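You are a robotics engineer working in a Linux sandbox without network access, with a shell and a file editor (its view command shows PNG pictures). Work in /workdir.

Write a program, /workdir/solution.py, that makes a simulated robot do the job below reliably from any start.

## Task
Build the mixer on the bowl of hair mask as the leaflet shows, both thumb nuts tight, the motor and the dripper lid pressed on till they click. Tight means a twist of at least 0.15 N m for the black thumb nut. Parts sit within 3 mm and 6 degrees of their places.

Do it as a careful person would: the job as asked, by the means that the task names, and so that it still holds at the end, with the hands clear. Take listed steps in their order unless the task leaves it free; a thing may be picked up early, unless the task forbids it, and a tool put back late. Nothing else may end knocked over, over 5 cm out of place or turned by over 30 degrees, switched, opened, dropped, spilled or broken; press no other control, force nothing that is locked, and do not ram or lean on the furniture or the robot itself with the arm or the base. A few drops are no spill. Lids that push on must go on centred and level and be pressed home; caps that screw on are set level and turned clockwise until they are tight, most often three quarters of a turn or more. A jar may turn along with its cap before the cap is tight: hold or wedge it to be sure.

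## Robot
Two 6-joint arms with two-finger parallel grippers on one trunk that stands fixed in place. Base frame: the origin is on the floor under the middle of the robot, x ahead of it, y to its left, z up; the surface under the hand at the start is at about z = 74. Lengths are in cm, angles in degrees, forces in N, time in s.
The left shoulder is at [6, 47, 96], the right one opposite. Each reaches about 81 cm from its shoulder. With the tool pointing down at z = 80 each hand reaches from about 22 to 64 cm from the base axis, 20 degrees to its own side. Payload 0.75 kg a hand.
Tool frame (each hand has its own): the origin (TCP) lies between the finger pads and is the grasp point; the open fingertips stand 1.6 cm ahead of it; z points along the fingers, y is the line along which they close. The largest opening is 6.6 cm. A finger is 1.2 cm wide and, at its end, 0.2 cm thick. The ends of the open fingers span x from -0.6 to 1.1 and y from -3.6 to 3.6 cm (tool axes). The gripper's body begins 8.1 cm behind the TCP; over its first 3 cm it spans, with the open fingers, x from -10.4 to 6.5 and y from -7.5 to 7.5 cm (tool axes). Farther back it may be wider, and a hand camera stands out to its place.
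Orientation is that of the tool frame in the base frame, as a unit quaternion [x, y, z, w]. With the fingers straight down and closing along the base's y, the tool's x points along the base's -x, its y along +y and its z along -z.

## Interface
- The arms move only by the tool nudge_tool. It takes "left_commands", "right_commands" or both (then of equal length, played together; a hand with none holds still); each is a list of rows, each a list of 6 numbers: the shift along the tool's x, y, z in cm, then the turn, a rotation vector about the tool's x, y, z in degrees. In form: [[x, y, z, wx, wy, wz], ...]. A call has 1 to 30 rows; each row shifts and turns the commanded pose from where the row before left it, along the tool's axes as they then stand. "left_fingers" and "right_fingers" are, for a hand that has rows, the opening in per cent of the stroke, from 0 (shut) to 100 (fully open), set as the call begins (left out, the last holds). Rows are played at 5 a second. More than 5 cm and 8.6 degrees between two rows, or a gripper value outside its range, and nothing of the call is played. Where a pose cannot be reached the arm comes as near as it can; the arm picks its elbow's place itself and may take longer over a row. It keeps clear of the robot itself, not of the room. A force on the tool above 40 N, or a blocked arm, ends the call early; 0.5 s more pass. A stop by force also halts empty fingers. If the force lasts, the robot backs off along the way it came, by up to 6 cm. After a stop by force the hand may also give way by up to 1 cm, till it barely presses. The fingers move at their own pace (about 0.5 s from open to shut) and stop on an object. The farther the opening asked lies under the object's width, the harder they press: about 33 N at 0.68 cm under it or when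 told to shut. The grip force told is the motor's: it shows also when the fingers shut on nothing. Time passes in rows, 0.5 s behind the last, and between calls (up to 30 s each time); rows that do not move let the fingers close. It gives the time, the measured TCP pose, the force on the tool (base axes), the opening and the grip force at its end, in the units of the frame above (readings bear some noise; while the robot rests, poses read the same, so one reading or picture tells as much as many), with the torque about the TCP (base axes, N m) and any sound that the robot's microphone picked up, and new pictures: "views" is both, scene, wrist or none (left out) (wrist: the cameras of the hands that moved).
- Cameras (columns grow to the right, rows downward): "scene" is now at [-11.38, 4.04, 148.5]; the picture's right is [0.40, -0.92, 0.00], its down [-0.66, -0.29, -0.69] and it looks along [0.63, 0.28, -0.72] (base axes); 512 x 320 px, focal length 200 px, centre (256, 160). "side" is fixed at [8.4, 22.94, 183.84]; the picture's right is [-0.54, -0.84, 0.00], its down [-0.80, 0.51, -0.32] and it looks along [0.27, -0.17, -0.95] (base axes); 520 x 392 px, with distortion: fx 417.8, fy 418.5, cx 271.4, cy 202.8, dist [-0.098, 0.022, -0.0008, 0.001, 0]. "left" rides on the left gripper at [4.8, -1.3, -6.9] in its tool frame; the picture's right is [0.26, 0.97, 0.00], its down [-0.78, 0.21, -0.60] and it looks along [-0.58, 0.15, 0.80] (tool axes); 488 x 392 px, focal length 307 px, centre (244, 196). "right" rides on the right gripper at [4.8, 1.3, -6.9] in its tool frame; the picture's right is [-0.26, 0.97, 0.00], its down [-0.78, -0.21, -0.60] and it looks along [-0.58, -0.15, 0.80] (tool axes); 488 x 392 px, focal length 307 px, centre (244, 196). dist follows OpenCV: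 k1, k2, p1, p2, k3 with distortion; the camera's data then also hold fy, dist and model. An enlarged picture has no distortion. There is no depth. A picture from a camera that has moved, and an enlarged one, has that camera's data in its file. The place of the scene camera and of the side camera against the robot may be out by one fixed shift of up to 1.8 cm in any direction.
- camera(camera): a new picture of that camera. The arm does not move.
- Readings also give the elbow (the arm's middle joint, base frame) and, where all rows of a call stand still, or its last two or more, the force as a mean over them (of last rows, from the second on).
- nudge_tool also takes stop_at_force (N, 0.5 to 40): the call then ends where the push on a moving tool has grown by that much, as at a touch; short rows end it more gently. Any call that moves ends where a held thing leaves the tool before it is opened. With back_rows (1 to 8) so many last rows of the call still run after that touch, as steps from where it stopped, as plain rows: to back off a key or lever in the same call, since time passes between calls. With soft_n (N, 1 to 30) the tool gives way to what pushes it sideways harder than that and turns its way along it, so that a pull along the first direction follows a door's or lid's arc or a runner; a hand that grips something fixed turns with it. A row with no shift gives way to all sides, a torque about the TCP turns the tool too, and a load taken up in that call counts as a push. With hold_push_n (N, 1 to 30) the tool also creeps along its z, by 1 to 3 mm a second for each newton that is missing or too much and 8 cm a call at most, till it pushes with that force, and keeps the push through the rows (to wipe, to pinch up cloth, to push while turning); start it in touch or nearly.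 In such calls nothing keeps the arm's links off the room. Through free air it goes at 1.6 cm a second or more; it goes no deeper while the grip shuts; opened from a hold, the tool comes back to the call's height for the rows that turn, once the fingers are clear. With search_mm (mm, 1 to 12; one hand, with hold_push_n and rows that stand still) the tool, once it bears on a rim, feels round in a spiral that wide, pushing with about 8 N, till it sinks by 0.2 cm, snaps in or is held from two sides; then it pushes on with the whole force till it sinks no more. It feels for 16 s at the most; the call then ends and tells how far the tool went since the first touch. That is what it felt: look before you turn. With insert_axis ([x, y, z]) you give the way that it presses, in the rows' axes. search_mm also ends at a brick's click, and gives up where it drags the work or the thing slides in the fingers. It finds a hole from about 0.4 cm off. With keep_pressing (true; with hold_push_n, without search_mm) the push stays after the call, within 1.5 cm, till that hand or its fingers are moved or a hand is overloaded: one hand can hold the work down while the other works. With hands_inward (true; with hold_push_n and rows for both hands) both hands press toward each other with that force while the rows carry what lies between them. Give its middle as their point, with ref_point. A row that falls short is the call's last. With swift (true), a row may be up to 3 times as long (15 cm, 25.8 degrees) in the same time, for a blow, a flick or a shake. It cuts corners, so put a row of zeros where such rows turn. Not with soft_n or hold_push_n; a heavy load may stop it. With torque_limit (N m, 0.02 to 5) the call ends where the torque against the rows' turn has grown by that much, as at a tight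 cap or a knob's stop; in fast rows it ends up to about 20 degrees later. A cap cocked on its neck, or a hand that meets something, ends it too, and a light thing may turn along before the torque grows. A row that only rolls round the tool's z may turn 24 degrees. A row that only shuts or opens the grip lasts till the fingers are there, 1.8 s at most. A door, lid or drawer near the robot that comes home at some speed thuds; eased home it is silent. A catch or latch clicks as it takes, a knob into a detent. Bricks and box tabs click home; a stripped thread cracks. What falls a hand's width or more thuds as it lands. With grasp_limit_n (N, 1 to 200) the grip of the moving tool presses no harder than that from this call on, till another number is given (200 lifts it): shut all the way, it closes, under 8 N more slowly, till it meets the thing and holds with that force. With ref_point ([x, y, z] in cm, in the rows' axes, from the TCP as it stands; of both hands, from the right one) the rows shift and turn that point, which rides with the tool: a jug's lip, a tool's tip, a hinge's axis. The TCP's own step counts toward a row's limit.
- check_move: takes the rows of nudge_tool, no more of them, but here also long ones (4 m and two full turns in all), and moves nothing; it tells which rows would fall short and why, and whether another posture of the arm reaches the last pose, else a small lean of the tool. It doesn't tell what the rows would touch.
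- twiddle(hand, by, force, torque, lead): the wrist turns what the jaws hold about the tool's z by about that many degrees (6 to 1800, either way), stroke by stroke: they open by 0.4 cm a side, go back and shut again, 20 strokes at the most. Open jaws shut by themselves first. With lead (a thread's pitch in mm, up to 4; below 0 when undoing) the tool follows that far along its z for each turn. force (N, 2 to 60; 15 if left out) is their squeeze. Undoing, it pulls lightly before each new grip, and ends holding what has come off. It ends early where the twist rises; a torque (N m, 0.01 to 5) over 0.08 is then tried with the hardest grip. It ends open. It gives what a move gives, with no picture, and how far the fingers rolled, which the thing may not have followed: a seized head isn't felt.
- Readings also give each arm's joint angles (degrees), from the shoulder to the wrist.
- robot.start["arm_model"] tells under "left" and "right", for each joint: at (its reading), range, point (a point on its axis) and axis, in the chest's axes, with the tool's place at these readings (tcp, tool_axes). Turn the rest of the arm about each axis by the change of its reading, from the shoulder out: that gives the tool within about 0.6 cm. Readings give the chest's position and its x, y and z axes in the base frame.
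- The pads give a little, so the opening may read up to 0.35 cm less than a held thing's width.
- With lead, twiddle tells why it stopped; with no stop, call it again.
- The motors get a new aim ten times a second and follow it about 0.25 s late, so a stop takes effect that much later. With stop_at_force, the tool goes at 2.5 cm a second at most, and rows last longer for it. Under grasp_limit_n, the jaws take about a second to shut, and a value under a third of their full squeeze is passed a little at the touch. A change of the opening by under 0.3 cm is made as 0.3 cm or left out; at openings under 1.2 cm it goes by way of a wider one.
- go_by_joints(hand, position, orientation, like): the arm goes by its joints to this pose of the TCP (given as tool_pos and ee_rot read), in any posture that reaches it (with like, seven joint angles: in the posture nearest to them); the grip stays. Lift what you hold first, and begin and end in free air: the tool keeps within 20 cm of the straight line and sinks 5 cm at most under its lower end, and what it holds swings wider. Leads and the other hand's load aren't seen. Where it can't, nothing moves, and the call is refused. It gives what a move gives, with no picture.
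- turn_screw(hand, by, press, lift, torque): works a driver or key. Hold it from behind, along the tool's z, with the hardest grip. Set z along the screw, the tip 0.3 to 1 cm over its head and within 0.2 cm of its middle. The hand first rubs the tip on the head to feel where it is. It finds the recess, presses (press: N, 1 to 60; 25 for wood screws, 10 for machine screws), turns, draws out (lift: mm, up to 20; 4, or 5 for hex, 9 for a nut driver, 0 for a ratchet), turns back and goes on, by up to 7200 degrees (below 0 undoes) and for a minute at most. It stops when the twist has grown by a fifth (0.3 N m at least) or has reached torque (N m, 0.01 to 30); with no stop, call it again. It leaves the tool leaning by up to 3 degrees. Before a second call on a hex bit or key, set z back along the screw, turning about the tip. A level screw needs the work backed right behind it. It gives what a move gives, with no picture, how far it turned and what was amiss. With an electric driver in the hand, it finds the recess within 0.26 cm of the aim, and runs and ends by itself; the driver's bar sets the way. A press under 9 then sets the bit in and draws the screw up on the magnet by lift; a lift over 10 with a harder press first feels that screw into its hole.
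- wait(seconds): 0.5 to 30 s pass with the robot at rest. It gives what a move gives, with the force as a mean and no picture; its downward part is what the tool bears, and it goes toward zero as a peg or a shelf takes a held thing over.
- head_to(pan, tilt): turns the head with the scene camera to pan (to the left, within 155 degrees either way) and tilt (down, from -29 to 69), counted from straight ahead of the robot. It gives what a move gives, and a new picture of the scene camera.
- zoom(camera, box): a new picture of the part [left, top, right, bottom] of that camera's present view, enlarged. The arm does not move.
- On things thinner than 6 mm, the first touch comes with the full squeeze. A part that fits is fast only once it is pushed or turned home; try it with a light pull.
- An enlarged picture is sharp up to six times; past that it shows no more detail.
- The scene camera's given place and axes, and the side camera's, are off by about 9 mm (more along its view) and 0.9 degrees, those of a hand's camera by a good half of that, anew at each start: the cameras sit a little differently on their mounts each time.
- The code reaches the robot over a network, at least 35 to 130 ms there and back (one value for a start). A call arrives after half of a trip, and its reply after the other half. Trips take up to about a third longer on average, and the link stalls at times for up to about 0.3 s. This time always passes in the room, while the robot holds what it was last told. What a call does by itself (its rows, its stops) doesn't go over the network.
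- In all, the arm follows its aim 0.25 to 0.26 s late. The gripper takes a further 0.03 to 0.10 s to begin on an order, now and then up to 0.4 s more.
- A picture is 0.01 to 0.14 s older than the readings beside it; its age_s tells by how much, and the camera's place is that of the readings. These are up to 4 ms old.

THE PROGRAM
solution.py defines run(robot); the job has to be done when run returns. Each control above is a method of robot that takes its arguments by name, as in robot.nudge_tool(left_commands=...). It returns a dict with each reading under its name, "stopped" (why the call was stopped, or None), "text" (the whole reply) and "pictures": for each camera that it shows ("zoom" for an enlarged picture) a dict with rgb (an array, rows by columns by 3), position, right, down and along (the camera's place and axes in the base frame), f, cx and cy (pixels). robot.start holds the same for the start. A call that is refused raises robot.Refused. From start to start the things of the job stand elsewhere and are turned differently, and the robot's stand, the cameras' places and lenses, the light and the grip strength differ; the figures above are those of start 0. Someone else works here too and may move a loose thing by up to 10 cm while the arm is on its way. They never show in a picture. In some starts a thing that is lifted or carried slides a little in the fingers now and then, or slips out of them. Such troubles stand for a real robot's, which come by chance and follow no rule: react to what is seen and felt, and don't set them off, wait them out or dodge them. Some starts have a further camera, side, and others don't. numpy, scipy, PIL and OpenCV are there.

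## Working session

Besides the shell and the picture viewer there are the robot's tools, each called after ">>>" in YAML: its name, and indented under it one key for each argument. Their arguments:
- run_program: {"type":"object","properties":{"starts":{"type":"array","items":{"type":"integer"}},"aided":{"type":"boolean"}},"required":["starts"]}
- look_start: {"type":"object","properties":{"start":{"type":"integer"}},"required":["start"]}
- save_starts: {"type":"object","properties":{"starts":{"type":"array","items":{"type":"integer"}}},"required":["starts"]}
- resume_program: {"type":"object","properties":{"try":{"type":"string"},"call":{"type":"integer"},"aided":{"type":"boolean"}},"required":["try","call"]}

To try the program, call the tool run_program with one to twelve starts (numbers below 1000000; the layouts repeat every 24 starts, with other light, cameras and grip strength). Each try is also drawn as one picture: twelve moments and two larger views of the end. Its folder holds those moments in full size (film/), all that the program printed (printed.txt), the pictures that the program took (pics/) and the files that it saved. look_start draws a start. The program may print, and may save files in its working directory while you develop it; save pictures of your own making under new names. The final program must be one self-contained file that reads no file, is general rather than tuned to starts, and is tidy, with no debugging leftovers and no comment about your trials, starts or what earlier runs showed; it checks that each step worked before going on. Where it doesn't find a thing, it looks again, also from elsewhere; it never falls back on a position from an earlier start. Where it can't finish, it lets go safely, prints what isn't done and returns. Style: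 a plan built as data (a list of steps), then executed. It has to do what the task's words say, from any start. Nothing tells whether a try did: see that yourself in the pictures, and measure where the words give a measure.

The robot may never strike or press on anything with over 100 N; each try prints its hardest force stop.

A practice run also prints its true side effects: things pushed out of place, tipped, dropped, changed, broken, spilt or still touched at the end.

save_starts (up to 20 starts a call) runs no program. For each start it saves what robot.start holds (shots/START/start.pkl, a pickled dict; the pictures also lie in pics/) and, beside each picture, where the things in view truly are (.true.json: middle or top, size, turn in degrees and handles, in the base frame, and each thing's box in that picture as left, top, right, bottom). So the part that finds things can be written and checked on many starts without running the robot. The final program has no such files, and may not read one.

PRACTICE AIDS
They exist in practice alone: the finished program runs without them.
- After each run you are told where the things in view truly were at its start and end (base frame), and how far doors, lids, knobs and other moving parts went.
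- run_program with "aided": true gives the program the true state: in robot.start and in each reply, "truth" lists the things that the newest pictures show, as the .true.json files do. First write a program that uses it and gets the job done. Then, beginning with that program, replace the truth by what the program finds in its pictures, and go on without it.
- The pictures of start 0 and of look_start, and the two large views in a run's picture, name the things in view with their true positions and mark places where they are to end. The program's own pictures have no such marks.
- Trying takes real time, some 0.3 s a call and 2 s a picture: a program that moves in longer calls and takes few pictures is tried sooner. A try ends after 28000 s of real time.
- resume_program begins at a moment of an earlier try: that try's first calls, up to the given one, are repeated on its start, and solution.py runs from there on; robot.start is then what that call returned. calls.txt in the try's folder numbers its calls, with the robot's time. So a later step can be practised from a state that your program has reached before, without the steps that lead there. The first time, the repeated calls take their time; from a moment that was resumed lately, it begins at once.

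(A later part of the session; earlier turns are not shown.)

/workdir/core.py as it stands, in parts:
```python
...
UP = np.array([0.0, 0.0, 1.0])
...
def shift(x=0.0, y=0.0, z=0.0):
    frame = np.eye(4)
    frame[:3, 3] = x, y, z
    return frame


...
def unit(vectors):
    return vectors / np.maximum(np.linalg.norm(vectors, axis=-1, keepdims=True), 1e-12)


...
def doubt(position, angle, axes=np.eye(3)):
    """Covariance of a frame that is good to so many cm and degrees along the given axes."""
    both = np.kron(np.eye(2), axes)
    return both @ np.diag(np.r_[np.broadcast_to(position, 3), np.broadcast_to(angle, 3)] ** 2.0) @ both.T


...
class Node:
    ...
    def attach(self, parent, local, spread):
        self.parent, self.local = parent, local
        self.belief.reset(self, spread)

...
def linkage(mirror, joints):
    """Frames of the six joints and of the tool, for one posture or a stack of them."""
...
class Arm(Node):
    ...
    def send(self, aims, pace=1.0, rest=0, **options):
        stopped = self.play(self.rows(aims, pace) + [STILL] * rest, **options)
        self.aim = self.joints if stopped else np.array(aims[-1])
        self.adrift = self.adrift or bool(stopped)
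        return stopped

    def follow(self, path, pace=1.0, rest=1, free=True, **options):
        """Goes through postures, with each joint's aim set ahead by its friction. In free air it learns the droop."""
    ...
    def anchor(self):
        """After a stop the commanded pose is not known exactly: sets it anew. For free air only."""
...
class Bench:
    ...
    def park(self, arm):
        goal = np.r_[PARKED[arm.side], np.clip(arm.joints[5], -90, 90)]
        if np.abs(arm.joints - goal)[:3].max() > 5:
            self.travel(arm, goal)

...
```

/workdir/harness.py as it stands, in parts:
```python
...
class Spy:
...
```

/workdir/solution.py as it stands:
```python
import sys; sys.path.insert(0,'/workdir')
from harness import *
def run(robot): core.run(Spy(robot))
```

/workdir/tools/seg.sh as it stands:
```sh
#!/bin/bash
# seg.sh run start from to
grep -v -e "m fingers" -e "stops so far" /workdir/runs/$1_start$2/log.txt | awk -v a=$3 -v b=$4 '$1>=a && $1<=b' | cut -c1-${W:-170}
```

```bash
cd /workdir && W=200 tools/seg.sh 042 49 932 1031
```

```text
 932   m l dripper lid score 0.59 seen 298 step [ 0.07  0.    0.04  0.06 -0.46  0.03] chi 0 true [0.05 0.08 0.02] tilt 0.3/0
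 932 SEAT dripper lid [0.03 0.05 0.2 ]
 932 CHECKPOINT dripper lid call 932 real 4128 cpu 390 robot 1791.4
 932 STEP dripper lid clicked
 932 CHECKPOINT dripper lid clicked call 932 real 4128 cpu 390 robot 1791.4
 932 STEP drip pin
 932  travel left [37. 21. 78. -1. 82.  7.] short -0.2
 934   m l dripper lid score 0.75 seen 305 step [-0.   -0.01  0.02 -0.   -0.03 -0.04] chi 0 true [0.06 0.07 0.02] tilt 0.3/0
 934   m l lid score 0.40 seen 41 step [-0.01 -0.03 -0.01 -0.03  0.02  0.15] chi 0 true [0.09 0.04 0.04] tilt 0.2/0
 934   m l cover score 0.84 seen 40 step [-0.02 -0.   -0.1   0.02 -0.03 -0.12] chi 1 true [ 0.15  0.08 -0.03] tilt 0.2/0
 934   m l dripper score 0.35 seen 24 step [ 0.04  0.03 -0.14 -0.03  0.01  0.02] chi 2 true [0.08 0.08 0.01] tilt 0.1/0
 934  travel left [-20. -15. 100.   0.  85.   7.] short -0.5
 935  travel right [29. 46. 53. 10. 75. 86.] short -0.3
 937   spot drip pin [ 55.12 -15.29  78.4 ] tilt 0 true [ 0.22 -0.09 -0.3 ] 0 [0.47 0.23 0.09]
 938  travel right [ 12.  43.  68.  45.  68. 114.] short -0.1
 940   m r drip pin score 0.62 seen 62 step [-0.02  0.04  0.22  0.1  -0.37  0.08] chi 1 true [ 0.15  0.01 -0.14] tilt 0.4/0
 940   m r drip pin score 0.74 seen 76 step [-0.16  0.23 -0.08  0.34  0.45 -6.94] chi 10 true [0.11 0.06 0.08] tilt 0.4/0
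 940   m r drip pin score 0.61 seen 61 step [-0.37  0.57  0.23 -0.02 -0.25  1.27] chi 3 true [ 0.14 -0.   -0.15] tilt 0.2/0
 940   m r drip pin score 0.74 seen 76 step [-0.15  0.24 -0.07  0.37  0.35 -8.66] chi 10 true [0.11 0.06 0.07] tilt 0.3/0
 940   m FAIL r drip pin score 0.18 seen 70 step [ -0.58  -0.43   2.14 -30.12  14.66  12.9 ] chi 31 true [ 0.57  1.75 -3.1 ] tilt 90.9/0
 940   m FAIL r drip pin score 0.10 seen 60 step [ 0.05 -0.36  0.   -0.63  2.76 -9.62] chi 3 true [-0.95  0.92 -2.27] tilt 105.3/0
 940   m FAIL r drip pin score 0.06 seen 79 step [  0.46  -0.06   0.77  -4.73 -12.58  -7.09] chi 5 true [-0.95  0.92 -2.27] tilt 105.3/0
 940   m r drip pin score 0.60 seen 62 step [  0.51  -0.53   0.43 -16.66 -14.43   0.38] chi 31 true [ 0.08  0.07 -0.29] tilt 0.3/0
 940   m r drip pin score 0.74 seen 76 step [-0.1   0.17  0.06  0.27  0.39  0.47] chi 6 true [ 0.04  0.14 -0.12] tilt 0.3/0
 940   m r drip pin score 0.60 seen 62 step [  0.51  -0.53   0.43 -16.66 -14.43   0.38] chi 31 true [ 0.08  0.07 -0.29] tilt 0.3/0
 940   m r drip pin score 0.74 seen 76 step [-0.1   0.17  0.06  0.27  0.39  0.47] chi 6 true [ 0.04  0.14 -0.12] tilt 0.3/0
 940 IDENT drip pin [ 54.94 -15.06  78.58] tilt 0 true [ 0.04  0.14 -0.12] 0
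 940 PICK right drip pin pitch 60 w 1.5 at [ 54.94 -15.06  78.58]
 940  travel right [  13.   59.   56.   57.   82. -112.] short -0.2
 943   m r drip pin score 0.69 seen 65 step [ 0.03  0.1   0.15  0.16 -0.13 -0.33] chi 27 true [ 0.13  0.14 -0.06] tilt 0.5/0
 946   settle [ 0.   -0.03 -0.05  0.03 -0.17  0.14]
 948   fingers right 0 -> 1.32 32.7
 950   m r drip pin score 0.50 seen 93 step [ 0.05  0.24  0.08  2.53 -0.45 -0.33] chi 2 true [0.04 0.34 0.07] tilt 3.1/1
 950  travel right [ 64.  60.  23. -16.  40.  17.] short -0.1
 951 FIT right drip pin pitch 58
 955   settle [-0.52 -0.26 -0.94  0.27  2.08 -0.87]
 956   m r drip pin score 0.51 seen 95 step [ 0.06  0.06  0.    0.88 -0.66 -0.24] chi 1 true [0.57 0.26 0.09] tilt 1.4/5
 962 MISHAP drip pin: the right hand is held up
 963   fingers right 0 -> 1.33 32.3
 965   moved oil dripper [52.9, 9.0, 75.9] -47.0 -> [52.6, 9.2, 75.9] -47.0
 965   moved dripper lid [50.4, 6.7, 76.0] -43.0 -> [50.2, 6.9, 75.9] -45.0
 965 STEP drip pin
 965 PASS right [-150, -135, -135, -135, -135, -135, -150, -150]
 965  travel right [ 38.   2. 105.  67.  50. 120.] short -0.2
 967  travel left [46.  6. 84. 41. 46. 36.] short -0.5
 969   m FAIL r drip pin score 0.12 seen 106 step [-0.07  0.24 -0.18 -2.    0.38  0.64] chi 8 true [-0.26  1.68 -1.2 ] tilt 118.0/146
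 969   m FAIL r drip pin score 0.18 seen 130 step [ -0.33   0.19  -0.45 -13.64   1.94   9.81] chi 19 true [-0.26  1.68 -1.2 ] tilt 118.0/146
 969   m FAIL r drip pin score 0.22 seen 119 step [-1.18  1.27 -1.97  0.92 -2.37  4.64] chi 7 true [-0.26  1.68 -1.2 ] tilt 118.0/146
 969   m r drip pin score 0.51 seen 100 step [  0.4   -1.71   1.21  32.62  -4.98 -17.72] chi 2 true [0.47 0.47 0.49] tilt 145.8/146
 970   m FAIL l drip pin score 0.27 seen 140 step [ 0.26 -0.75  0.02  0.36  2.77 -8.71] chi 40 true [0.47 0.47 0.49] tilt 145.8/146
 970   m l drip pin score 0.46 seen 136 step [-0.29 -0.65 -0.48 -0.94 -0.1   1.98] chi 8 true [ 0.16 -0.13  0.04] tilt 145.4/146
 972   m l drip pin score 0.67 seen 46 step [-0.02  0.05  0.02 -0.12 -0.52 -0.29] chi 1 true [ 0.07 -0.09  0.13] tilt 145.5/145
 975 MISHAP drip pin: the left hand is held up
 977   fingers right 0 -> 1.33 32.5
 977 STEP drip pin
 978  travel left [-20. -15. 100.   0.  85.  46.] short -0.5
 979  travel right [  53.   60.   47.  115.   36. -121.] short -0.2
 981 FIT right drip pin pitch 93
 985   settle [-0.12  0.3  -0.49  1.57  0.23  0.6 ]
 986   m r drip pin score 0.47 seen 101 step [ 0.06  0.1   0.05 -1.7   0.17  0.42] chi 10 true [ 0.25 -0.14  0.12] tilt 0.2/1
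 991   settle [-0.05  0.11 -0.57  0.28  0.58 -0.09]
 992   sink to 4.88 at 4.88 aside [0. 0.] off [-0.11 -0.04 -0.    0.32  0.25  0.25] F [-3.1, -2.5, 2.9] gap 1.33
 993   sink to 4.43 at 4.38 aside [0. 0.] off [-0.1   0.02 -0.    0.41  0.14 -0.01] F [-6.2, -10.0, 4.3] gap 1.33
 994   sink to 3.93 at 3.82 aside [0. 0.] off [ 0.05 -0.07  0.    0.24  0.2  -0.08] F [-10.3, -14.1, 4.4] gap 1.33
 995   sink to 3.37 at 3.39 aside [0. 0.] off [ 0.1  -0.02  0.    0.18  0.27 -0.14] F [-12.3, -19.4, 6.1] gap 1.33
 996   sink to 2.92 at 3.22 aside [0. 0.] off [-0.02  0.02 -0.    0.53  0.09  0.29] F [-10.7, -14.0, 6.6] gap 1.33
 997   sink to 2.67 at 3.11 aside [0. 0.] off [ 0.1   0.05  0.    0.66 -0.19 -0.03] F [0.1, -1.5, 3.4] gap 1.33
 999    ! nudge_tool  ['heard: thud']
 999   fingers right 2.5 -> 2.53 0.2
1001   m FAIL r dripper lid score 0.03 seen 135 step [ 0.12 -0.01  0.03 -0.02  0.11  0.13] chi 2 true [-6.03 12.03 12.7 ] tilt 0.2/90
1001   m FAIL r dripper lid score 0.15 seen 112 step [ 0.97  0.17 -0.52  1.06  0.17  1.18] chi 22 true [-6.03 12.03 12.7 ] tilt 0.2/90
1001   m FAIL r dripper lid score 0.20 seen 93 step [ 2.81  3.64 -0.19 -1.14  0.56 23.79] chi 11 true [-6.03 12.03 12.7 ] tilt 0.2/90
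1001   m FAIL r dripper lid score 0.21 seen 96 step [ 3.89  5.55 -0.02 -2.34  2.03 29.45] chi 7 true [-6.03 12.03 12.7 ] tilt 0.2/90
1002   m FAIL r drip pin score 0.09 seen 70 step [-0.11  0.18  0.09 -1.86 -3.52  0.88] chi 2 true [0.58 0.37 6.95] tilt 0.1/16
1002   m FAIL r drip pin score 0.09 seen 73 step [ 0.39  1.57  0.66 -7.54 -2.38  4.76] chi 14 true [0.58 0.37 6.95] tilt 0.1/16
1002   m FAIL r drip pin score 0.11 seen 151 step [ 5.93  5.03  5.16  2.11  7.41 32.4 ] chi 54 true [0.58 0.37 6.95] tilt 0.1/16
1002   m FAIL r drip pin score 0.21 seen 77 step [ 4.28 13.53  4.75 -2.04 -1.04 84.29] chi 32 true [0.58 0.37 6.95] tilt 0.1/16
1002  travel right [  65.   48.   46.  -22.   45. -107.] short -0.4
1004   m FAIL r drip pin score 0.12 seen 94 step [-0.02 -0.99  2.09  7.99 -1.78 -2.2 ] chi 15 true [0.58 0.37 6.95] tilt 0.1/16
1004   m FAIL r drip pin score 0.17 seen 76 step [-1.46  0.3  -0.28 -3.39 -0.74 -2.99] chi 14 true [0.58 0.37 6.95] tilt 0.1/16
1004   m FAIL r drip pin score 0.24 seen 128 step [-2.81  1.91  1.3   1.17  1.26  3.53] chi 12 true [0.58 0.37 6.95] tilt 0.1/16
1004   m FAIL r drip pin score 0.27 seen 109 step [-3.09  3.99 -0.05  6.57  0.81 12.42] chi 9 true [0.58 0.37 6.95] tilt 0.1/16
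1004   m r lid score 0.50 seen 29 step [ 0.04  0.01  0.03  0.1   0.05 -0.  ] chi 0 true [ 0.23 -0.07  0.03] tilt 0.1/0
1004   m r cover score 0.57 seen 110 step [-0.03  0.01  0.01  0.17  0.07 -0.06] chi 1 true [ 0.27 -0.02 -0.03] tilt 0.2/0
1004   m FAIL r dripper lid score 0.01 seen 244 step [-0.02  0.17 -0.05 -0.23 -0.05  0.07] chi 2 true [-6.02 12.05 12.7 ] tilt 0.2/90
1004   m r thumb nut score 0.62 seen 177 step [ 0.    0.13 -0.09  0.07 -0.01 -0.05] chi 1 true [ 0.25 -0.09  0.07] tilt 0.3/0
1004  travel right [ 49.  55.  36.  30.  58. -81.] short -0.4
1006   m r drip pin score 0.44 seen 53 step [ -0.28   1.    -0.91 -11.44  -2.38  -0.84] chi 17 true [0.34 1.24 6.02] tilt 11.5/16
1006   m r drip pin score 0.43 seen 54 step [ -0.29   1.04  -0.92 -11.3   -2.14   0.61] chi 15 true [0.3  1.35 5.97] tilt 11.3/16
1006   m r drip pin score 0.36 seen 64 step [-1.55 -0.13 -1.2  -4.4  -2.5  -5.96] chi 5 true [-0.95  0.27  5.74] tilt 4.8/16
1006   m FAIL r drip pin score 0.36 seen 66 step [-1.57 -0.13 -1.2  -4.38 -2.26 -5.98] chi 4 true [0.59 0.39 6.95] tilt 0.2/16
1006   m r lid score 0.38 seen 30 step [ 0.01  0.01  0.03  0.14 -0.2  -0.03] chi 2 true [ 0.21 -0.03  0.05] tilt 0.1/0
1006   m r cover score 0.55 seen 87 step [-0.07  0.17 -0.08  0.03  0.24 -0.18] chi 3 true [ 0.26  0.03 -0.02] tilt 0.2/0
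1006   m r motor score 0.73 seen 46 step [ 0.05 -0.08  0.03 -0.03  0.04 -0.02] chi 1 true [ 0.22 -0.01  0.08] tilt 0.3/0
1006   m FAIL r dripper score 0.01 seen 108 step [-0.01  0.1  -0.   -0.09  0.02  0.02] chi 1 true [-8.42  9.81  9.3 ] tilt 0.1/90
1006   m FAIL r dripper lid score 0.08 seen 248 step [-0.1  -0.01  0.04  0.24 -0.28  0.4 ] chi 3 true [-6.04 12.1  12.71] tilt 0.2/90
1006   m r thumb nut score 0.73 seen 124 step [-0.08  0.36 -0.12  0.06 -0.1   0.01] chi 1 true [ 0.25 -0.05  0.07] tilt 0.3/0
1006  travel right [ 49.  45.  65.  63.  39. -24.] short -0.4
1008   m r cover score 0.59 seen 44 step [ 0.01 -0.   -0.03 -0.19 -0.32  0.18] chi 4 true [ 0.27  0.   -0.03] tilt 0.2/0
1008   m FAIL r dripper score 0.10 seen 121 step [-0.22 -0.14  0.14 -0.53  0.    0.13] chi 11 true [-8.41  9.8   9.31] tilt 0.1/90
1008   m FAIL r dripper lid score 0.01 seen 232 step [-0.03  0.17  0.   -0.24 -0.41  0.32] chi 3 true [-6.04 12.1  12.72] tilt 0.4/90
1008   m r thumb nut score 0.66 seen 61 step [-0.1  -0.35  0.11  0.05 -0.03  0.07] chi 2 true [ 0.21 -0.07  0.07] tilt 0.3/0
1008  travel right [  65.   50.   39.  -22.   49. -138.] short -0.3
1011   m r cover score 0.65 seen 26 step [ 0.04 -0.02  0.03  0.01  0.07 -0.07] chi 1 true [ 0.28 -0.02 -0.02] tilt 0.2/0
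1011   m FAIL r dripper lid score 0.02 seen 240 step [ 0.06  0.2  -0.35 -0.3   0.04 -0.07] chi 5 true [-6.02 12.08 12.72] tilt 0.4/90
1011 MISHAP drip pin: the drip pin does not sit right
1011  travel right [ -5. -15. 100.   0.  85. -90.] short -0.5
1025   m h cover score 0.72 seen 259 step [-0.08  0.04  0.05 -0.1  -0.18  0.06] chi 0 true [ 0.28  0.01 -0.02] tilt 0.2/0
1025 FOLLOW BOWL False [38.94 21.03 78.43] 66
1025 STEP drip pin
1025  travel left [38. 22. 77. -1. 82. 38.] short -0.5
1027   m FAIL l dripper lid score 0.03 seen 274 step [-0.13  0.06 -0.08 -0.09 -0.34  0.28] chi 3 true [-6.02 12.08 12.72] tilt 0.4/90
1027   m FAIL l dripper lid score 0.03 seen 274 step [-0.14  0.07 -0.06  0.05 -0.2   0.03] chi 0 true [-6.02 12.08 12.72] tilt 0.4/90
1027   m FAIL l dripper lid score 0.13 seen 279 step [-1.38 -0.37  0.3  -0.29 -0.38 -4.9 ] chi 2 true [-6.02 12.08 12.72] tilt 0.4/90
1027   m FAIL l dripper lid score 0.15 seen 257 step [-0.68 -0.06 -1.84  0.04 -1.05  6.06] chi 23 true [-6.02 12.08 12.72] tilt 0.4/90
1027   m l lid score 0.52 seen 31 step [-0.03 -0.04  0.02 -0.02  0.04 -0.01] chi 1 true [ 0.19 -0.1   0.05] tilt 0.1/0
1027   m l cover score 0.85 seen 36 step [ 0.02  0.   -0.11 -0.01  0.08  0.01] chi 2 true [ 0.27 -0.07 -0.03] tilt 0.2/0
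1027  travel left [22. 35. 61. 27. 97. 82.] short -0.5
1029   m FAIL l dripper lid score 0.05 seen 221 step [-0.16  0.   -0.14  0.02 -0.28  0.12] chi 2 true [-6.03 12.03 12.71] tilt 0.3/90
1029   m FAIL l dripper lid score 0.16 seen 264 step [1.28 0.33 0.16 0.32 1.72 1.5 ] chi 15 true [-6.03 12.03 12.71] tilt 0.3/90
1029   m FAIL l dripper lid score 0.16 seen 263 step [1.28 0.33 0.19 0.6  1.5  3.06] chi 4 true [-6.03 12.03 12.71] tilt 0.3/90
1029   m FAIL l dripper lid score 0.21 seen 145 step [ -6.72  -2.55   0.66  -0.37  -3.08 -27.04] chi 11 true [-6.03 12.03 12.71] tilt 0.3/90
1029   m l lid score 0.52 seen 63 step [ 0.01 -0.01  0.   -0.04  0.41  0.01] chi 3 true [ 0.21 -0.12  0.05] tilt 0.2/0
1029   m l cover score 0.53 seen 94 step [-0.04  0.01  0.02  0.67 -0.28 -0.3 ] chi 11 true [ 0.25 -0.08 -0.01] tilt 0.5/0
1029   m l thumb nut score 0.55 seen 68 step [ 0.03 -0.04  0.08 -0.31 -0.03  0.03] chi 2 true [ 0.23 -0.16  0.1 ] tilt 0.4/0
1029   m l thumb nut score 0.61 seen 152 step [ 0.03 -0.02  0.03 -0.14 -0.11  0.07] chi 1 true [ 0.22 -0.12  0.05] tilt 0.4/0
1029  travel left [ 45.  37.  53. -12. 101. 104.] short -0.5
1031   m FAIL l dripper lid score 0.02 seen 296 step [-0.11 -0.01 -0.01 -0.03 -0.43  0.01] chi 1 true [-6.06 11.98 12.71] tilt 0.2/90
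1031   m FAIL l dripper lid score 0.02 seen 295 step [-0.1   0.   -0.04 -0.14 -0.63 -0.09] chi 1 true [-6.06 11.98 12.71] tilt 0.2/90
1031   m FAIL l dripper lid score 0.10 seen 275 step [ -0.18  -1.79  -1.1   -0.29   0.04 -12.63] chi 20 true [-6.06 11.98 12.71] tilt 0.2/90
1031   m FAIL l dripper lid score 0.08 seen 240 step [-0.24  8.03 -0.67 -2.15  2.27 46.96] chi 12 true [-6.06 11.98 12.71] tilt 0.2/90
1031   m l cover score 0.52 seen 73 step [ 0.05  0.03 -0.06 -0.29  0.09  0.29] chi 4 true [ 0.31 -0.1  -0.01] tilt 0.3/0
1031   m FAIL l drip pin score 0.13 seen 73 step [ 0.25 -0.13  0.25 -0.7   1.45 -5.69] chi 16 true [0.4  1.15 6.01] tilt 11.4/16
1031   m l thumb nut score 0.68 seen 230 step [ 0.01  0.08 -0.09  0.05 -0.04 -0.08] chi 1 true [ 0.29 -0.17  0.08] tilt 0.3/0
1031 MISHAP drip pin: the dripper lid is not where it was thought to be
1031  travel left [-20. -15. 100.   0.  85.  90.] short -0.5
```

```bash
cd /workdir && python3 - <<'E'
import json,numpy as np
np.set_printoptions(precision=2,suppress=True,linewidth=220)
for run,a,b in (('042_start49',949,962),('042_start53',882,924)):
  for l in open('runs/%s/servo.jsonl'%run):
    d=json.loads(l)
    if a<=d['n']<=b:
        q0,a0,p,aim,q=map(np.array,(d['q0'],d['a0'],d['path'][-1],d['aim'],d['q']))
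        print(d['n'],'want',(p-q0)[:5],'got',(q-q0)[:5],'aim-q',(aim-q)[:5],'droop',np.array(d['droop'])[:3],'q',q[:3].round(),d['free'])
E
```

```text
Traceback (most recent call last):
  File "<stdin>", line 4, in <module>
FileNotFoundError: [Errno 2] No such file or directory: 'runs/042_start49/servo.jsonl'
```

```bash
cd /workdir && ls runs/042_start49 | head; ls runs/*/servo.jsonl | wc -l; ls runs/*/servo.jsonl | tail -3; head -c 1500 runs/042_start49/calls.txt; du -sh runs; df -h . | tail -1
```

```text
calls.txt
ck
film
film.png
log.txt
m
pics
printed.txt
solution.py
29
runs/037_start6/servo.jsonl
runs/037_start8/servo.jsonl
runs/037_start9/servo.jsonl
1 1.2 s head_to
2 2.0 s go_by_joints
3 6.3 s nudge_tool
4 7.1 s go_by_joints
5 10.9 s nudge_tool
6 11.1 s camera
7 11.2 s zoom
8 11.3 s zoom
9 11.5 s zoom
10 11.6 s zoom
11 11.7 s zoom
12 11.9 s zoom
13 12.0 s zoom
14 12.1 s zoom
15 12.2 s zoom
16 12.4 s zoom
17 12.5 s zoom
18 12.6 s zoom
19 47.0 s nudge_tool
20 47.3 s zoom
21 54.1 s nudge_tool
22 55.9 s nudge_tool
23 56.0 s zoom
24 62.7 s nudge_tool
25 65.7 s nudge_tool
26 65.9 s zoom
27 71.7 s nudge_tool
28 71.9 s zoom
29 78.5 s nudge_tool
30 83.2 s nudge_tool
31 83.3 s zoom
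32 88.5 s nudge_tool
33 88.7 s zoom
34 93.5 s nudge_tool
35 93.7 s zoom
36 98.2 s nudge_tool
37 98.3 s zoom
38 119.6 s nudge_tool
39 123.5 s nudge_tool
40 123.6 s zoom
41 130.3 s nudge_tool
42 131.3 s nudge_tool
43 131.4 s zoom
44 134.9 s nudge_tool
45 135.0 s zoom
46 141.7 s nudge_tool
47 145.3 s nudge_tool
48 145.5 s zoom
49 149.1 s nudge_tool
50 149.2 s zoom
51 153.6 s nudge_tool
52 153.7 s zoom
53 159.2 s nudge_tool
54 159.3 s zoom
55 163.0 s nudge_tool
56 163.1 s zoom
57 178.3 s nudge_tool
58 182.0 s nudge_tool
59 182.1 s zoom
60 186.1 s nudge_tool
61 186.2 s zoom
62 188.3 s zoom
63 192.1 s nudge_tool
64 192.2 s zoom
65 208.6 s nudge_tool
66 208.7 s zoom
67 211.0 s nudge_tool
68 212.0 s nudge_tool
69 213.1 s nudge_tool
70 214.1 s nudge_tool
71 215.5 s nudge_tool
72 216.9 s nudge_tool
73 218.6 s nudge_tool
74 218.7 s zoom
75 232.7 s nudge_tool
76 233.7 s nudge_tool
77 234.8 s nudge_tool
78 235.8 s nudge_tool
79 236.8 s nudge_tool
80 237.0 s zoom
81 4.1G	runs
/dev/vda        252G  5.6G   76G   7% /
```

```bash
cd /workdir && cat > tools/servo.py <<'E'
import json,glob,sys,numpy as np
np.set_printoptions(precision=2,suppress=True,linewidth=220)
D=[]
for f in sorted(glob.glob(sys.argv[1] if len(sys.argv)>1 else 'runs/*/servo.jsonl')):
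    for l in open(f):
        d=json.loads(l); d['f']=f
        if d['free'] and not d['stop']: D.append(d)
print(len(D))
q0,aim,q,a0=(np.array([d[k] for d in D]) for k in('q0','aim','q','a0'))
last=np.array([np.array(d['path'][-1])-np.array(d['path'][-2] if len(d['path'])>1 else d['q0']) for d in D])
s,e=np.radians(q[:,1]),np.radians(q[:,2])
relb=6*np.cos(s)+30*np.sin(s); rw=relb+30*np.sin(s+e)
for j in range(6):
  print('joint',j)
  for lo,hi in ((0,30),(30,38),(38,44),(44,50),(50,54),(54,57),(57,62)):
    row=[]
    for big in (0,1):
      for sg in (1,-1):
        m=(rw>=lo)&(rw<hi)&(sg*last[:,j]>0.05)&(sg*(q-q0)[:,j]>0.1)&((np.abs(q-q0)[:,j]>5)==big)
        v=(aim-q)[m,j]
        row.append('%6.2f±%.2f(%4d)'%(np.median(v),1.48*np.median(np.abs(v-np.median(v))),m.sum()) if m.sum()>3 else ' '*17)
    print(' r %2d-%2d'%(lo,hi),*row)
E
python3 tools/servo.py
```

```text
541
joint 0
 r  0-30                                                                        
 r 30-38                                                                        
 r 38-44   0.13±0.02(   6)  -0.16±0.07(   4)                                    
 r 44-50   0.12±0.13(  20)  -0.10±0.15(  20)                                    
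 r 50-54   0.12±0.11(  12)  -0.15±0.17(  13)                                    
 r 54-57   0.05±0.12(  13)  -0.18±0.15(  17)                                    
 r 57-62   0.05±0.07(   9)                                                      
joint 1
 r  0-30   0.03±0.22(   4)                                                      
 r 30-38                                                                        
 r 38-44  -0.07±0.12(  10)                                                      
 r 44-50  -0.11±0.26(  33)  -1.34±0.16(  20)                                    
 r 50-54  -0.12±0.57(  16)  -1.60±0.49(  11)  -0.14±0.25(   4)  -1.88±0.14(   6)
 r 54-57  -0.34±0.30(  34)  -1.72±0.29(   5)  -0.17±0.22(  13)  -1.95±0.23(   6)
 r 57-62   0.02±0.28(  20)                    -0.09±0.30(  12)                  
joint 2
 r  0-30                                                                        
 r 30-38                                                                        
 r 38-44  -0.82±0.08(   9)  -1.34±0.32(   8)                                    
 r 44-50  -1.05±0.25(  50)  -1.66±0.27(  44)                                    
 r 50-54  -0.73±0.95(  24)  -0.78±0.82(  18)  -0.81±1.21(  13)                  
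 r 54-57  -0.67±0.26(  15)  -0.88±0.36(  28)  -0.64±0.36(   8)  -1.88±0.74(   7)
 r 57-62  -0.54±0.54(   6)  -1.97±0.85(  17)                    -1.95±0.38(   6)
joint 3
 r  0-30                                                                        
 r 30-38                                                                        
 r 38-44   0.05±0.16(   5)  -0.17±0.16(   9)                                    
 r 44-50  -0.05±0.16(  31)  -0.23±0.11(  21)                                    
 r 50-54   0.18±0.16(  21)  -0.12±0.19(  13)                                    
 r 54-57   0.07±0.32(  14)  -0.52±0.26(  20)   0.04±0.35(   7)  -0.23±0.40(   9)
 r 57-62   0.06±0.16(   7)  -0.04±0.26(  16)  -0.14±0.18(   4)                  
joint 4
 r  0-30  -6.44±1.23(   4)                                                      
 r 30-38                                                                        
 r 38-44   0.47±0.32(   6)   0.21±0.31(  10)                                    
 r 44-50   0.76±0.26(  36)   0.47±0.28(  60)                                    
 r 50-54   0.34±0.57(  12)   0.17±0.53(  32)   0.20±0.28(   6)                  
 r 54-57   0.32±0.42(  18)   0.08±0.40(  30)   0.28±0.59(   7)  -0.39±0.08(  10)
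 r 57-62   0.72±0.87(  14)   0.06±0.72(  10)                     0.05±0.62(   9)
joint 5
 r  0-30                                                                        
 r 30-38                                                                        
 r 38-44  -0.17±0.44(   9)  -0.17±0.39(   7)                                    
 r 44-50   0.08±0.18(  34)  -0.15±0.26(  43)                                    
 r 50-54   0.02±0.20(   9)  -0.25±0.27(  21)                                    
 r 54-57   0.07±0.24(  20)  -0.04±0.19(  18)  -0.13±0.25(  10)  -0.37±0.27(   7)
 r 57-62   0.20±0.32(  18)  -0.15±0.11(   7)                                    
```

```bash
cd /workdir && cat > exp2.py <<'E'
import sys; sys.path.insert(0,'/workdir')
from harness import *
def run(robot):
    robot=Spy(robot); b=Bench(robot); f=open('exp.jsonl','w')
    for t in b.things: t.attach(None,shift(200,0,0),doubt(1,1))
    for arm in b.arms: b.park(arm)
    rnd=np.random.default_rng(0)
    for arm,posts in ((b.right,[(40,5,90,0,85,0),(40,25,65,0,85,0),(45,40,45,20,70,0),(50,48,35,20,50,0),(61,56,27,44,29,-46),(64,58,23,-16,35,17),(55,58,40,115,36,-121),(40,62,22,0,20,0)]),(b.left,[(30,20,75,0,85,0),(35,40,45,0,90,0)])):
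        for p in posts:
            arm.anchor(); arm.follow([np.array(p,float)],1.0,2)
            base=arm.aim.copy()
            for j,amp in ((1,1.6),(2,1.6)):
                for k in (-1,-1.3,-1.6,-1,-0.6,-0.3,0,0.3,0.6,1,0.6,0.3,0,-0.3,-0.6,-1,0):
                    a=base.copy(); a[j]+=amp*k; q0=arm.joints.copy()
                    arm.send([a],0.5,1)
                    f.write(json.dumps(dict(side=arm.side,p=p,j=j,k=k,aim=arm.aim.tolist(),q=arm.joints.tolist(),q0=q0.tolist(),F=arm.reply[arm.side+'_force'],ja=arm.reply.get(arm.side+'_joint angles')))+'\n')
        b.park(arm)
E
cp solution.py dev_wrapper.py; cp exp2.py solution.py
```

```text
(no output)
```

>>> run_program:
  starts: [53,49]

```text
start 53: the program ran to its end; ended at 388 s after 357 calls; force stops 0; side effects: none; picture: runs/043_start53/film.png
truly, at the start (base frame, cm): mixer bowl middle [42.7, 22.6, 78.4], turned 66.0 degrees; wire beater middle [37.0, 50.2, 80.0], turned -94.0 degrees; grey bush middle [27.1, 54.0, 75.0], turned -79.0 degrees; orange gear middle [33.0, 3.0, 75.6], turned -90.0 degrees; wire beater middle [34.7, 38.1, 80.0], turned -55.0 degrees; grey bush middle [35.3, 66.8, 74.7], turned -119.0 degrees; orange gear middle [33.9, -5.8, 75.6], turned -128.0 degrees; bowl lid middle [50.5, 45.6, 77.5], turned 165.0 degrees; blue gear middle [29.4, -21.0, 75.8], turned -93.0 degrees; gear cover middle [43.2, -1.0, 77.2], turned -90.0 degrees; oil dripper middle [56.6, -1.2, 77.9], turned 39.0 degrees; red drip pin middle [55.5, -12.5, 78.7], turned -90.0 degrees; black thumb nut middle [48.4, -10.7, 75.8], turned -86.0 degrees; black thumb nut middle [36.3, -16.8, 75.8], turned -137.0 degrees; cordless motor middle [44.8, -19.0, 77.0],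 turned 116.0 degrees; dripper lid middle [59.9, -19.4, 75.5], turned 11.0 degrees
truly, at the end (base frame, cm): mixer bowl middle [42.7, 22.6, 78.4], turned 66.0 degrees; wire beater middle [37.0, 50.2, 80.0], turned -94.0 degrees; grey bush middle [27.1, 54.0, 75.0], turned -79.0 degrees; orange gear middle [33.0, 3.0, 75.6], turned -90.0 degrees; wire beater middle [34.7, 38.1, 80.0], turned -55.0 degrees; grey bush middle [35.3, 66.8, 74.7], turned -119.0 degrees; orange gear middle [33.9, -5.8, 75.6], turned -128.0 degrees; bowl lid middle [50.5, 45.6, 77.5], turned 165.0 degrees; blue gear middle [29.4, -21.0, 75.8], turned -93.0 degrees; gear cover middle [43.2, -1.0, 77.2], turned -90.0 degrees; oil dripper middle [56.6, -1.2, 77.9], turned 39.0 degrees; red drip pin middle [55.5, -12.5, 78.7], turned -90.0 degrees; black thumb nut middle [48.4, -10.7, 75.8], turned -86.0 degrees; black thumb nut middle [36.3, -16.8, 75.8], turned -137.0 degrees; cordless motor middle [44.8, -19.0, 77.0], turned 116.0 degrees; dripper lid middle [59.9, -19.4, 75.5], turned 11.0 degrees

start 49: the program ran to its end; ended at 409 s after 357 calls; force stops 0; side effects: none; picture: runs/043_start49/film.png
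truly, at the start (base frame, cm): mixer bowl middle [38.7, 21.0, 78.4], turned -114.0 degrees; wire beater middle [30.0, 72.0, 79.2], turned -123.0 degrees; grey bush middle [36.1, 56.3, 75.5], turned -72.0 degrees; orange gear middle [31.1, 3.2, 75.6], turned 30.0 degrees; wire beater middle [38.8, 62.5, 80.0], turned 5.0 degrees; grey bush middle [33.6, 61.9, 75.5], turned -146.0 degrees; orange gear middle [30.8, -13.1, 75.6], turned 146.0 degrees; bowl lid middle [53.0, 58.0, 77.5], turned -75.0 degrees; blue gear middle [33.4, -21.6, 75.9], turned -110.0 degrees; gear cover middle [42.1, -2.2, 77.2], turned -95.0 degrees; oil dripper middle [55.8, 3.6, 77.9], turned 79.0 degrees; red drip pin middle [54.9, -15.3, 78.7], turned -95.0 degrees; black thumb nut middle [52.4, -10.4, 75.8], turned 88.0 degrees; black thumb nut middle [33.6, -2.8, 75.8], turned -91.0 degrees; cordless motor middle [49.0, -17.4, 77.0], turned 48.0 degrees; dripper lid middle [58.0, -8.0, 75.5], turned -99.0 degrees
truly, at the end (base frame, cm): mixer bowl middle [38.7, 21.0, 78.4], turned -114.0 degrees; wire beater middle [30.0, 72.0, 79.2], turned -123.0 degrees; grey bush middle [36.1, 56.3, 75.5], turned -72.0 degrees; orange gear middle [31.1, 3.2, 75.6], turned 30.0 degrees; wire beater middle [38.8, 62.5, 80.0], turned 5.0 degrees; grey bush middle [33.6, 61.9, 75.5], turned -146.0 degrees; orange gear middle [30.8, -13.1, 75.6], turned 146.0 degrees; bowl lid middle [53.0, 58.0, 77.5], turned -75.0 degrees; blue gear middle [33.4, -21.6, 75.9], turned -110.0 degrees; gear cover middle [42.1, -2.2, 77.2], turned -95.0 degrees; oil dripper middle [55.8, 3.6, 77.9], turned 79.0 degrees; red drip pin middle [54.9, -15.3, 78.7], turned -95.0 degrees; black thumb nut middle [52.4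, -10.4, 75.8], turned 88.0 degrees; black thumb nut middle [33.6, -2.8, 75.8], turned -91.0 degrees; cordless motor middle [49.0, -17.4, 77.0], turned 48.0 degrees; dripper lid middle [58.0, -8.0, 75.5], turned -99.0 degrees
```

```bash
cd /workdir; cp dev_wrapper.py solution.py; python3 - <<'E'
import json,numpy as np,itertools
np.set_printoptions(precision=2,suppress=True,linewidth=220)
for run in ('043_start53','043_start49'):
    D=[json.loads(l) for l in open('runs/%s/exp.jsonl'%run)]
    print(run)
    for key,g in itertools.groupby(D,lambda d:(d['side'],tuple(d['p']),d['j'])):
        g=list(g); j=key[2]
        print(key[0][0],str(key[1][1:3]+key[1][4:5]).ljust(14),j,np.array([d['aim'][j]-d['q'][j] for d in g]))
E
```

```text
043_start53
r (5, 90, 85)    1 [-1.53 -1.72 -1.5  -0.55 -0.24 -0.33 -0.28 -0.19 -0.27  0.26 -0.43 -0.87 -1.35 -1.6  -1.48 -1.49 -0.16]
r (5, 90, 85)    2 [-0.89 -1.02 -1.05 -0.6  -0.09 -0.55 -0.68 -0.59 -0.63 -0.08 -0.7  -1.3  -1.11 -0.93 -0.84 -0.72 -0.12]
r (25, 65, 85)   1 [-1.44 -1.79 -1.55 -0.61 -0.05 -0.36 -0.1  -0.39 -0.25 -0.14 -0.79 -1.27 -1.7  -1.72 -1.92 -2.12 -0.49]
r (25, 65, 85)   2 [-0.96 -0.97 -1.13 -0.28 -0.38 -0.45 -0.57 -0.9  -0.81 -0.55 -0.89 -0.68 -1.03 -0.91 -0.76 -1.03  0.11]
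r (40, 45, 70)   1 [-1.11 -1.53 -1.86 -0.89 -0.17  0.03  0.11 -0.2  -0.24  0.12 -0.53 -1.07 -1.44 -1.97 -1.63 -1.89 -0.3 ]
r (40, 45, 70)   2 [-0.08 -0.66 -0.85 -1.03 -2.13 -1.58 -1.69 -1.66 -1.73 -1.52 -2.06 -1.76 -1.48 -1.72 -0.67 -0.86  0.21]
r (48, 35, 50)   1 [-1.86 -2.28 -1.53 -0.56 -0.05 -0.32 -0.16  0.2  -0.34 -0.05 -0.82 -1.25 -1.49 -1.93 -1.47 -1.86 -0.24]
r (48, 35, 50)   2 [-0.8  -1.25 -0.18 -0.08  0.02 -0.27 -1.18 -1.4  -1.61 -1.12 -1.73 -2.09 -1.87 -2.32 -1.75 -2.11 -1.24]
r (56, 27, 29)   1 [-1.51 -1.43 -1.77 -0.74  0.01  0.45  0.22  0.67  0.3   0.63 -0.3  -0.84 -1.26 -1.38 -0.94 -1.56  0.15]
r (56, 27, 29)   2 [-2.35 -2.69 -3.31 -1.74 -1.93 -1.78 -1.4  -1.44 -1.35 -1.38 -2.16 -2.57 -2.99 -2.68 -2.71 -3.54 -3.86]
r (58, 23, 35)   1 [-1.32 -1.78 -1.4  -0.21  0.64  0.23  0.86 -0.13 -0.08  0.5  -0.48 -0.93 -1.3  -1.86 -1.54 -1.63 -0.76]
r (58, 23, 35)   2 [-1.73 -0.12 -2.51 -1.56 -1.16 -1.3  -1.33 -2.05 -2.15 -1.77  0.12  0.56 -2.17 -2.23  0.39 -1.2  -3.26]
r (58, 40, 36)   1 [-2.38 -2.1  -1.67 -0.77 -0.2  -0.33  0.01  0.1   0.13 -0.08 -0.77 -1.19 -1.64 -2.02 -2.42 -2.37 -0.82]
r (58, 40, 36)   2 [-2.02 -1.3  -1.75 -0.75 -0.16 -1.23 -1.29 -0.96 -0.85 -0.96 -1.61 -1.82 -2.38 -1.86 -1.43 -1.39 -0.09]
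r (62, 22, 20)   1 [-1.78 -2.32 -3.04 -2.23 -3.   -1.72 -1.21 -0.77 -0.26 -1.05 -1.67 -1.48 -1.91 -2.49 -2.66 -3.05 -2.47]
r (62, 22, 20)   2 [ 2.62  2.07  1.1  -2.07 -0.33 -0.72 -0.11  1.49  0.43  0.68  0.2  -0.49 -1.2  -1.08  1.36 -3.27 -2.24]
l (20, 75, 85)   1 [-1.73 -1.87 -2.   -1.04 -0.51 -0.22  0.   -0.24 -0.49 -0.16 -0.79 -1.2  -1.74 -1.87 -1.7  -1.75 -0.35]
l (20, 75, 85)   2 [-0.15 -0.17 -0.38 -0.28  0.04  0.2  -0.18 -0.13 -0.38  0.34  0.15  0.   -0.03  0.17  0.16 -0.39  0.17]
l (40, 45, 90)   1 [-2.45 -2.6  -2.51 -1.45 -0.81 -0.28 -0.09 -0.55 -0.23 -0.86 -1.58 -2.02 -1.96 -2.28 -2.85 -2.55 -1.04]
l (40, 45, 90)   2 [ 0.78  0.83  1.    0.65  0.95  0.43 -0.11 -0.78 -0.43  0.18 -0.27  0.57  0.15 -0.01  0.27  0.17  0.59]
043_start49
r (5, 90, 85)    1 [-1.42 -1.64 -1.36 -0.44  0.07 -0.12  0.01  0.25  0.02 -0.06 -0.76 -1.11 -1.6  -1.5  -1.71 -1.56 -0.2 ]
r (5, 90, 85)    2 [-1.21 -1.27 -1.11 -0.61 -0.27 -0.22 -0.03 -0.05 -0.23  0.11 -0.55 -0.78 -0.94 -0.73 -0.72 -0.82 -0.3 ]
r (25, 65, 85)   1 [-1.89 -2.06 -2.18 -1.13 -0.52 -0.43 -0.33 -0.33 -0.52 -0.27 -0.96 -1.33 -1.76 -1.73 -1.78 -1.54 -0.17]
r (25, 65, 85)   2 [-0.51 -0.91 -0.89 -0.3  -0.23  0.11 -0.01 -0.22 -0.03  0.15 -0.51 -0.53 -0.56 -0.75 -0.62 -0.66 -0.53]
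r (40, 45, 70)   1 [-2.13 -2.61 -2.35 -1.25 -0.88 -0.82 -0.86 -0.5  -1.18 -0.71 -1.34 -1.8  -2.34 -2.57 -2.33 -2.24 -0.57]
r (40, 45, 70)   2 [-1.33 -1.5  -1.32 -0.23  0.32 -0.48  0.34  0.81 -0.23 -0.06 -0.41 -0.23 -0.13  0.53 -0.02 -0.22  0.07]
r (48, 35, 50)   1 [-2.89 -3.18 -2.6  -1.71 -0.88 -0.78 -0.62 -0.28 -0.57 -1.07 -1.75 -1.98 -2.59 -2.43 -2.43 -2.48 -0.92]
r (48, 35, 50)   2 [-0.07 -0.64 -0.5   0.74 -0.46  0.27 -0.59 -1.2  -0.59 -0.43 -0.35 -0.67 -0.72 -0.01 -0.36  0.28  0.65]
r (56, 27, 29)   1 [-2.29 -2.63 -2.56 -1.59 -1.6  -1.01 -1.17 -1.88 -2.22 -1.67 -2.2  -2.78 -2.92 -2.96 -1.99 -2.85 -1.38]
r (56, 27, 29)   2 [ 0.09 -0.63 -1.12  0.28 -1.19 -0.4  -0.61 -2.46 -1.31 -0.8  -0.97 -1.42 -1.88 -1.77 -1.94 -1.68  0.91]
r (58, 23, 35)   1 [-2.23 -2.57 -3.01 -2.11 -0.99 -0.43 -0.45 -1.49 -1.76 -1.34 -2.43 -2.86 -3.06 -3.18 -2.85 -2.22 -0.68]
r (58, 23, 35)   2 [-0.73 -1.17 -1.34 -2.46 -2.04 -0.7  -0.44 -0.24  0.67  2.37  1.25  2.04  0.08  1.35  2.9  -0.31 -1.67]
r (58, 40, 36)   1 [-2.77 -2.83 -2.6  -1.69 -1.11 -0.81 -0.94 -1.07 -1.05 -0.66 -1.34 -1.67 -2.22 -2.54 -2.5  -2.52 -1.06]
r (58, 40, 36)   2 [-0.42 -0.66  0.02 -0.37  0.19 -0.34 -0.1  -0.26 -0.27 -0.28 -0.9  -1.41 -0.59 -1.14 -0.79 -0.64  0.37]
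r (62, 22, 20)   1 [-1.3  -1.58 -1.97 -1.17 -1.21 -1.32 -1.85 -1.12 -0.81 -0.43 -1.19 -1.44 -2.25 -2.93 -3.04 -2.25 -1.42]
r (62, 22, 20)   2 [ 0.03  3.43  0.04 -3.77 -1.3  -0.5  -0.47 -0.3   0.55 -0.57  0.97  0.67 -1.09  0.07 -0.4  -0.89 -0.99]
l (20, 75, 85)   1 [-1.7  -1.43 -1.65 -0.68 -0.29 -0.25 -0.21 -0.17 -0.32 -0.35 -1.06 -1.53 -1.92 -2.06 -2.13 -1.79 -0.23]
l (20, 75, 85)   2 [-0.84 -0.11 -0.31 -0.3  -0.08  0.11 -0.2   0.09 -0.3   0.21 -0.45 -0.89 -1.07 -0.88 -1.11 -0.85 -0.25]
l (40, 45, 90)   1 [-2.04 -2.44 -2.16 -1.12 -0.4  -0.51 -0.05 -1.   -0.67 -0.29 -0.93 -1.4  -1.93 -2.43 -2.44 -2.12 -0.61]
l (40, 45, 90)   2 [-0.74 -0.84 -1.36 -0.3  -0.75 -0.48 -0.4  -0.05 -0.32 -0.6  -0.99 -0.86 -0.79 -0.01 -0.62 -1.19  0.43]
```

```bash
cd /workdir && python3 - <<'E'
from harness import *
import itertools
for run in ('043_start53','043_start49'):
    D=[json.loads(l) for l in open('runs/%s/exp.jsonl'%run)]
    print(run)
    for key,g in itertools.groupby(D,lambda d:(d['side'],tuple(d['p']),d['j'])):
        g=list(g); j=key[2]; m=1 if key[0]=='right' else -1
        A=linkage(m,np.array([d['aim'] for d in g])); Q=linkage(m,np.array([d['q'] for d in g]))
        e=(A[4]-Q[4])[:,:3,3]; w=Q[4][0,:3,3]-(6,-47*m,96); rad=unit(w); up=unit(UP-rad*rad[2])
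        if j==1:
          print(key[0][0],str(key[1][1:3]+key[1][4:5]).ljust(14),j,'up ',e@up)
          print(' '*18,'rad',e@rad)
E
```

```text
043_start53
r (5, 90, 85)    1 up  [1.5  1.61 1.43 0.64 0.37 0.49 0.41 0.32 0.38 0.06 0.6  0.92 1.3  1.48 1.43 1.39 0.25]
                   rad [0.18 0.13 0.12 0.14 0.14 0.19 0.15 0.14 0.14 0.23 0.22 0.19 0.18 0.15 0.17 0.11 0.1 ]
r (25, 65, 85)   1 up  [1.93 2.05 1.78 0.86 0.35 0.59 0.4  0.67 0.4  0.4  1.02 1.47 1.9  1.92 1.97 2.19 0.66]
                   rad [0.25 0.13 0.1  0.12 0.15 0.12 0.15 0.16 0.08 0.15 0.16 0.16 0.17 0.15 0.06 0.06 0.1 ]
r (40, 45, 70)   1 up  [2.14 2.44 2.7  1.83 1.08 0.81 0.6  0.86 1.01 0.59 1.11 1.38 2.31 2.3  2.28 2.28 0.78]
                   rad [0.27 0.21 0.16 0.24 0.26 0.25 0.21 0.21 0.25 0.23 0.19 0.1  0.29 0.09 0.18 0.07 0.14]
r (48, 35, 50)   1 up  [2.28 2.68 2.34 1.62 0.84 0.86 0.67 0.54 0.89 0.77 1.43 1.98 2.41 2.65 2.5  2.64 1.17]
                   rad [ 0.03 -0.    0.07  0.18  0.15  0.1   0.1   0.16  0.12  0.17  0.15  0.17  0.21  0.15  0.19  0.1   0.19]
r (56, 27, 29)   1 up  [2.9  2.82 3.05 1.43 1.01 0.8  0.95 0.7  1.03 1.15 1.36 1.9  2.37 2.83 2.8  2.83 1.01]
                   rad [0.12 0.09 0.05 0.04 0.11 0.16 0.15 0.19 0.19 0.29 0.16 0.15 0.14 0.18 0.23 0.1  0.15]
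r (58, 23, 35)   1 up  [2.69 2.6  2.62 1.18 0.91 0.89 0.77 0.85 0.72 0.68 1.45 2.01 1.43 2.74 2.73 2.64 0.93]
                   rad [ 0.07 -0.01  0.01  0.05  0.14  0.1   0.17  0.07  0.07  0.14  0.11  0.12 -0.    0.07  0.08  0.03  0.  ]
r (58, 40, 36)   1 up  [2.97 2.69 2.64 1.5  0.91 1.04 0.69 0.63 0.76 0.96 1.67 2.13 2.6  2.98 3.08 3.03 1.43]
                   rad [0.06 0.04 0.13 0.13 0.16 0.16 0.17 0.19 0.24 0.25 0.25 0.25 0.24 0.23 0.12 0.08 0.14]
r (62, 22, 20)   1 up  [2.8  2.92 2.64 1.15 1.75 2.94 2.81 2.32 1.49 1.03 2.26 2.79 2.92 3.09 3.08 2.92 0.94]
                   rad [ 0.02 -0.05 -0.15 -0.13 -0.14  0.1   0.16  0.17  0.13  0.01  0.08  0.15  0.1   0.04 -0.01 -0.09 -0.12]
l (20, 75, 85)   1 up  [1.77 1.93 1.98 1.12 0.61 0.38 0.21 0.4  0.63 0.34 0.93 1.34 1.68 1.79 1.67 1.72 0.43]
                   rad [0.1  0.1  0.05 0.09 0.08 0.11 0.13 0.11 0.13 0.13 0.16 0.19 0.09 0.07 0.08 0.06 0.07]
l (40, 45, 90)   1 up  [2.36 2.54 2.5  2.09 1.28 0.83 0.52 0.88 0.67 0.84 1.27 1.91 2.29 2.29 2.56 2.33 0.78]
                   rad [-0.09 -0.1  -0.1   0.14  0.12  0.15  0.13  0.1   0.14  0.01 -0.08 -0.02  0.11 -0.01 -0.12 -0.13 -0.09]
043_start49
r (5, 90, 85)    1 up  [1.51 1.58 1.35 0.57 0.16 0.29 0.22 0.05 0.19 0.28 0.82 1.17 1.54 1.4  1.62 1.49 0.35]
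                   rad [0.26 0.16 0.15 0.15 0.17 0.16 0.19 0.21 0.18 0.2  0.18 0.24 0.21 0.15 0.18 0.15 0.16]
r (25, 65, 85)   1 up  [2.39 2.17 2.27 1.32 0.83 0.79 0.66 0.61 0.82 0.51 1.1  1.53 1.94 1.92 1.93 1.8  0.44]
                   rad [0.26 0.04 0.02 0.09 0.15 0.18 0.17 0.15 0.17 0.14 0.11 0.15 0.14 0.13 0.1  0.12 0.14]
r (40, 45, 70)   1 up  [2.18 2.5  2.3  1.31 0.9  0.86 0.81 0.52 0.98 0.53 1.52 2.02 2.35 2.52 2.38 2.47 1.16]
                   rad [-0.04 -0.1  -0.1  -0.02 -0.01 -0.   -0.02  0.01 -0.05 -0.04  0.08  0.09  0.02 -0.02 -0.01  0.02  0.18]
r (48, 35, 50)   1 up  [2.43 2.86 2.65 1.77 1.26 0.96 0.68 0.95 1.01 0.95 1.46 2.04 2.56 2.59 2.74 2.64 0.99]
                   rad [-0.16 -0.16 -0.1  -0.05  0.05  0.02  0.    0.14  0.1  -0.01 -0.05  0.02 -0.    0.02  0.03 -0.04  0.  ]
r (56, 27, 29)   1 up  [2.79 2.73 2.83 1.88 1.18 1.15 1.02 1.21 1.19 0.9  1.87 2.51 2.8  2.72 2.72 3.17 1.09]
                   rad [-0.01 -0.09 -0.09 -0.03 -0.09 -0.01 -0.04 -0.1  -0.13 -0.09 -0.03 -0.03 -0.02 -0.06  0.05 -0.04 -0.06]
r (58, 23, 35)   1 up  [2.83 2.54 2.88 2.03 2.18 1.84 1.22 1.18 1.09 0.61 1.12 1.71 2.54 2.88 2.7  2.86 1.17]
                   rad [-0.02 -0.1  -0.14 -0.08  0.08  0.13  0.07 -0.04 -0.06 -0.07 -0.12 -0.11 -0.06 -0.05 -0.07 -0.01  0.04]
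r (58, 40, 36)   1 up  [2.85 2.92 2.87 1.82 1.18 0.97 1.07 1.13 1.08 0.75 1.47 1.99 2.37 2.73 2.75 2.75 1.12]
                   rad [-0.07 -0.09 -0.07 -0.04 -0.02  0.02  0.02  0.01  0.01  0.03  0.04  0.08  0.02  0.02  0.01 -0.03 -0.  ]
r (62, 22, 20)   1 up  [2.91 3.23 3.35 1.57 1.15 1.17 1.18 1.07 0.88 1.07 1.72 2.42 2.6  2.45 2.72 2.84 1.13]
                   rad [ 0.08  0.06 -0.   -0.03 -0.04 -0.04 -0.07 -0.01  0.01  0.07  0.06  0.1   0.02 -0.07 -0.08 -0.03 -0.04]
l (20, 75, 85)   1 up  [1.84 1.64 1.8  0.92 0.57 0.58 0.51 0.44 0.59 0.59 1.14 1.55 1.94 2.03 2.06 1.87 0.42]
                   rad [0.16 0.17 0.13 0.16 0.18 0.21 0.2  0.18 0.2  0.19 0.14 0.13 0.15 0.12 0.08 0.13 0.13]
l (40, 45, 90)   1 up  [2.39 2.43 2.21 1.39 1.   0.88 0.51 0.96 0.7  0.38 1.11 1.64 2.13 2.51 2.5  2.17 0.66]
                   rad [ 0.05 -0.08 -0.08  0.03  0.16  0.1   0.13 -0.01  0.02  0.03  0.07  0.08  0.06  0.01 -0.02 -0.04  0.01]
```

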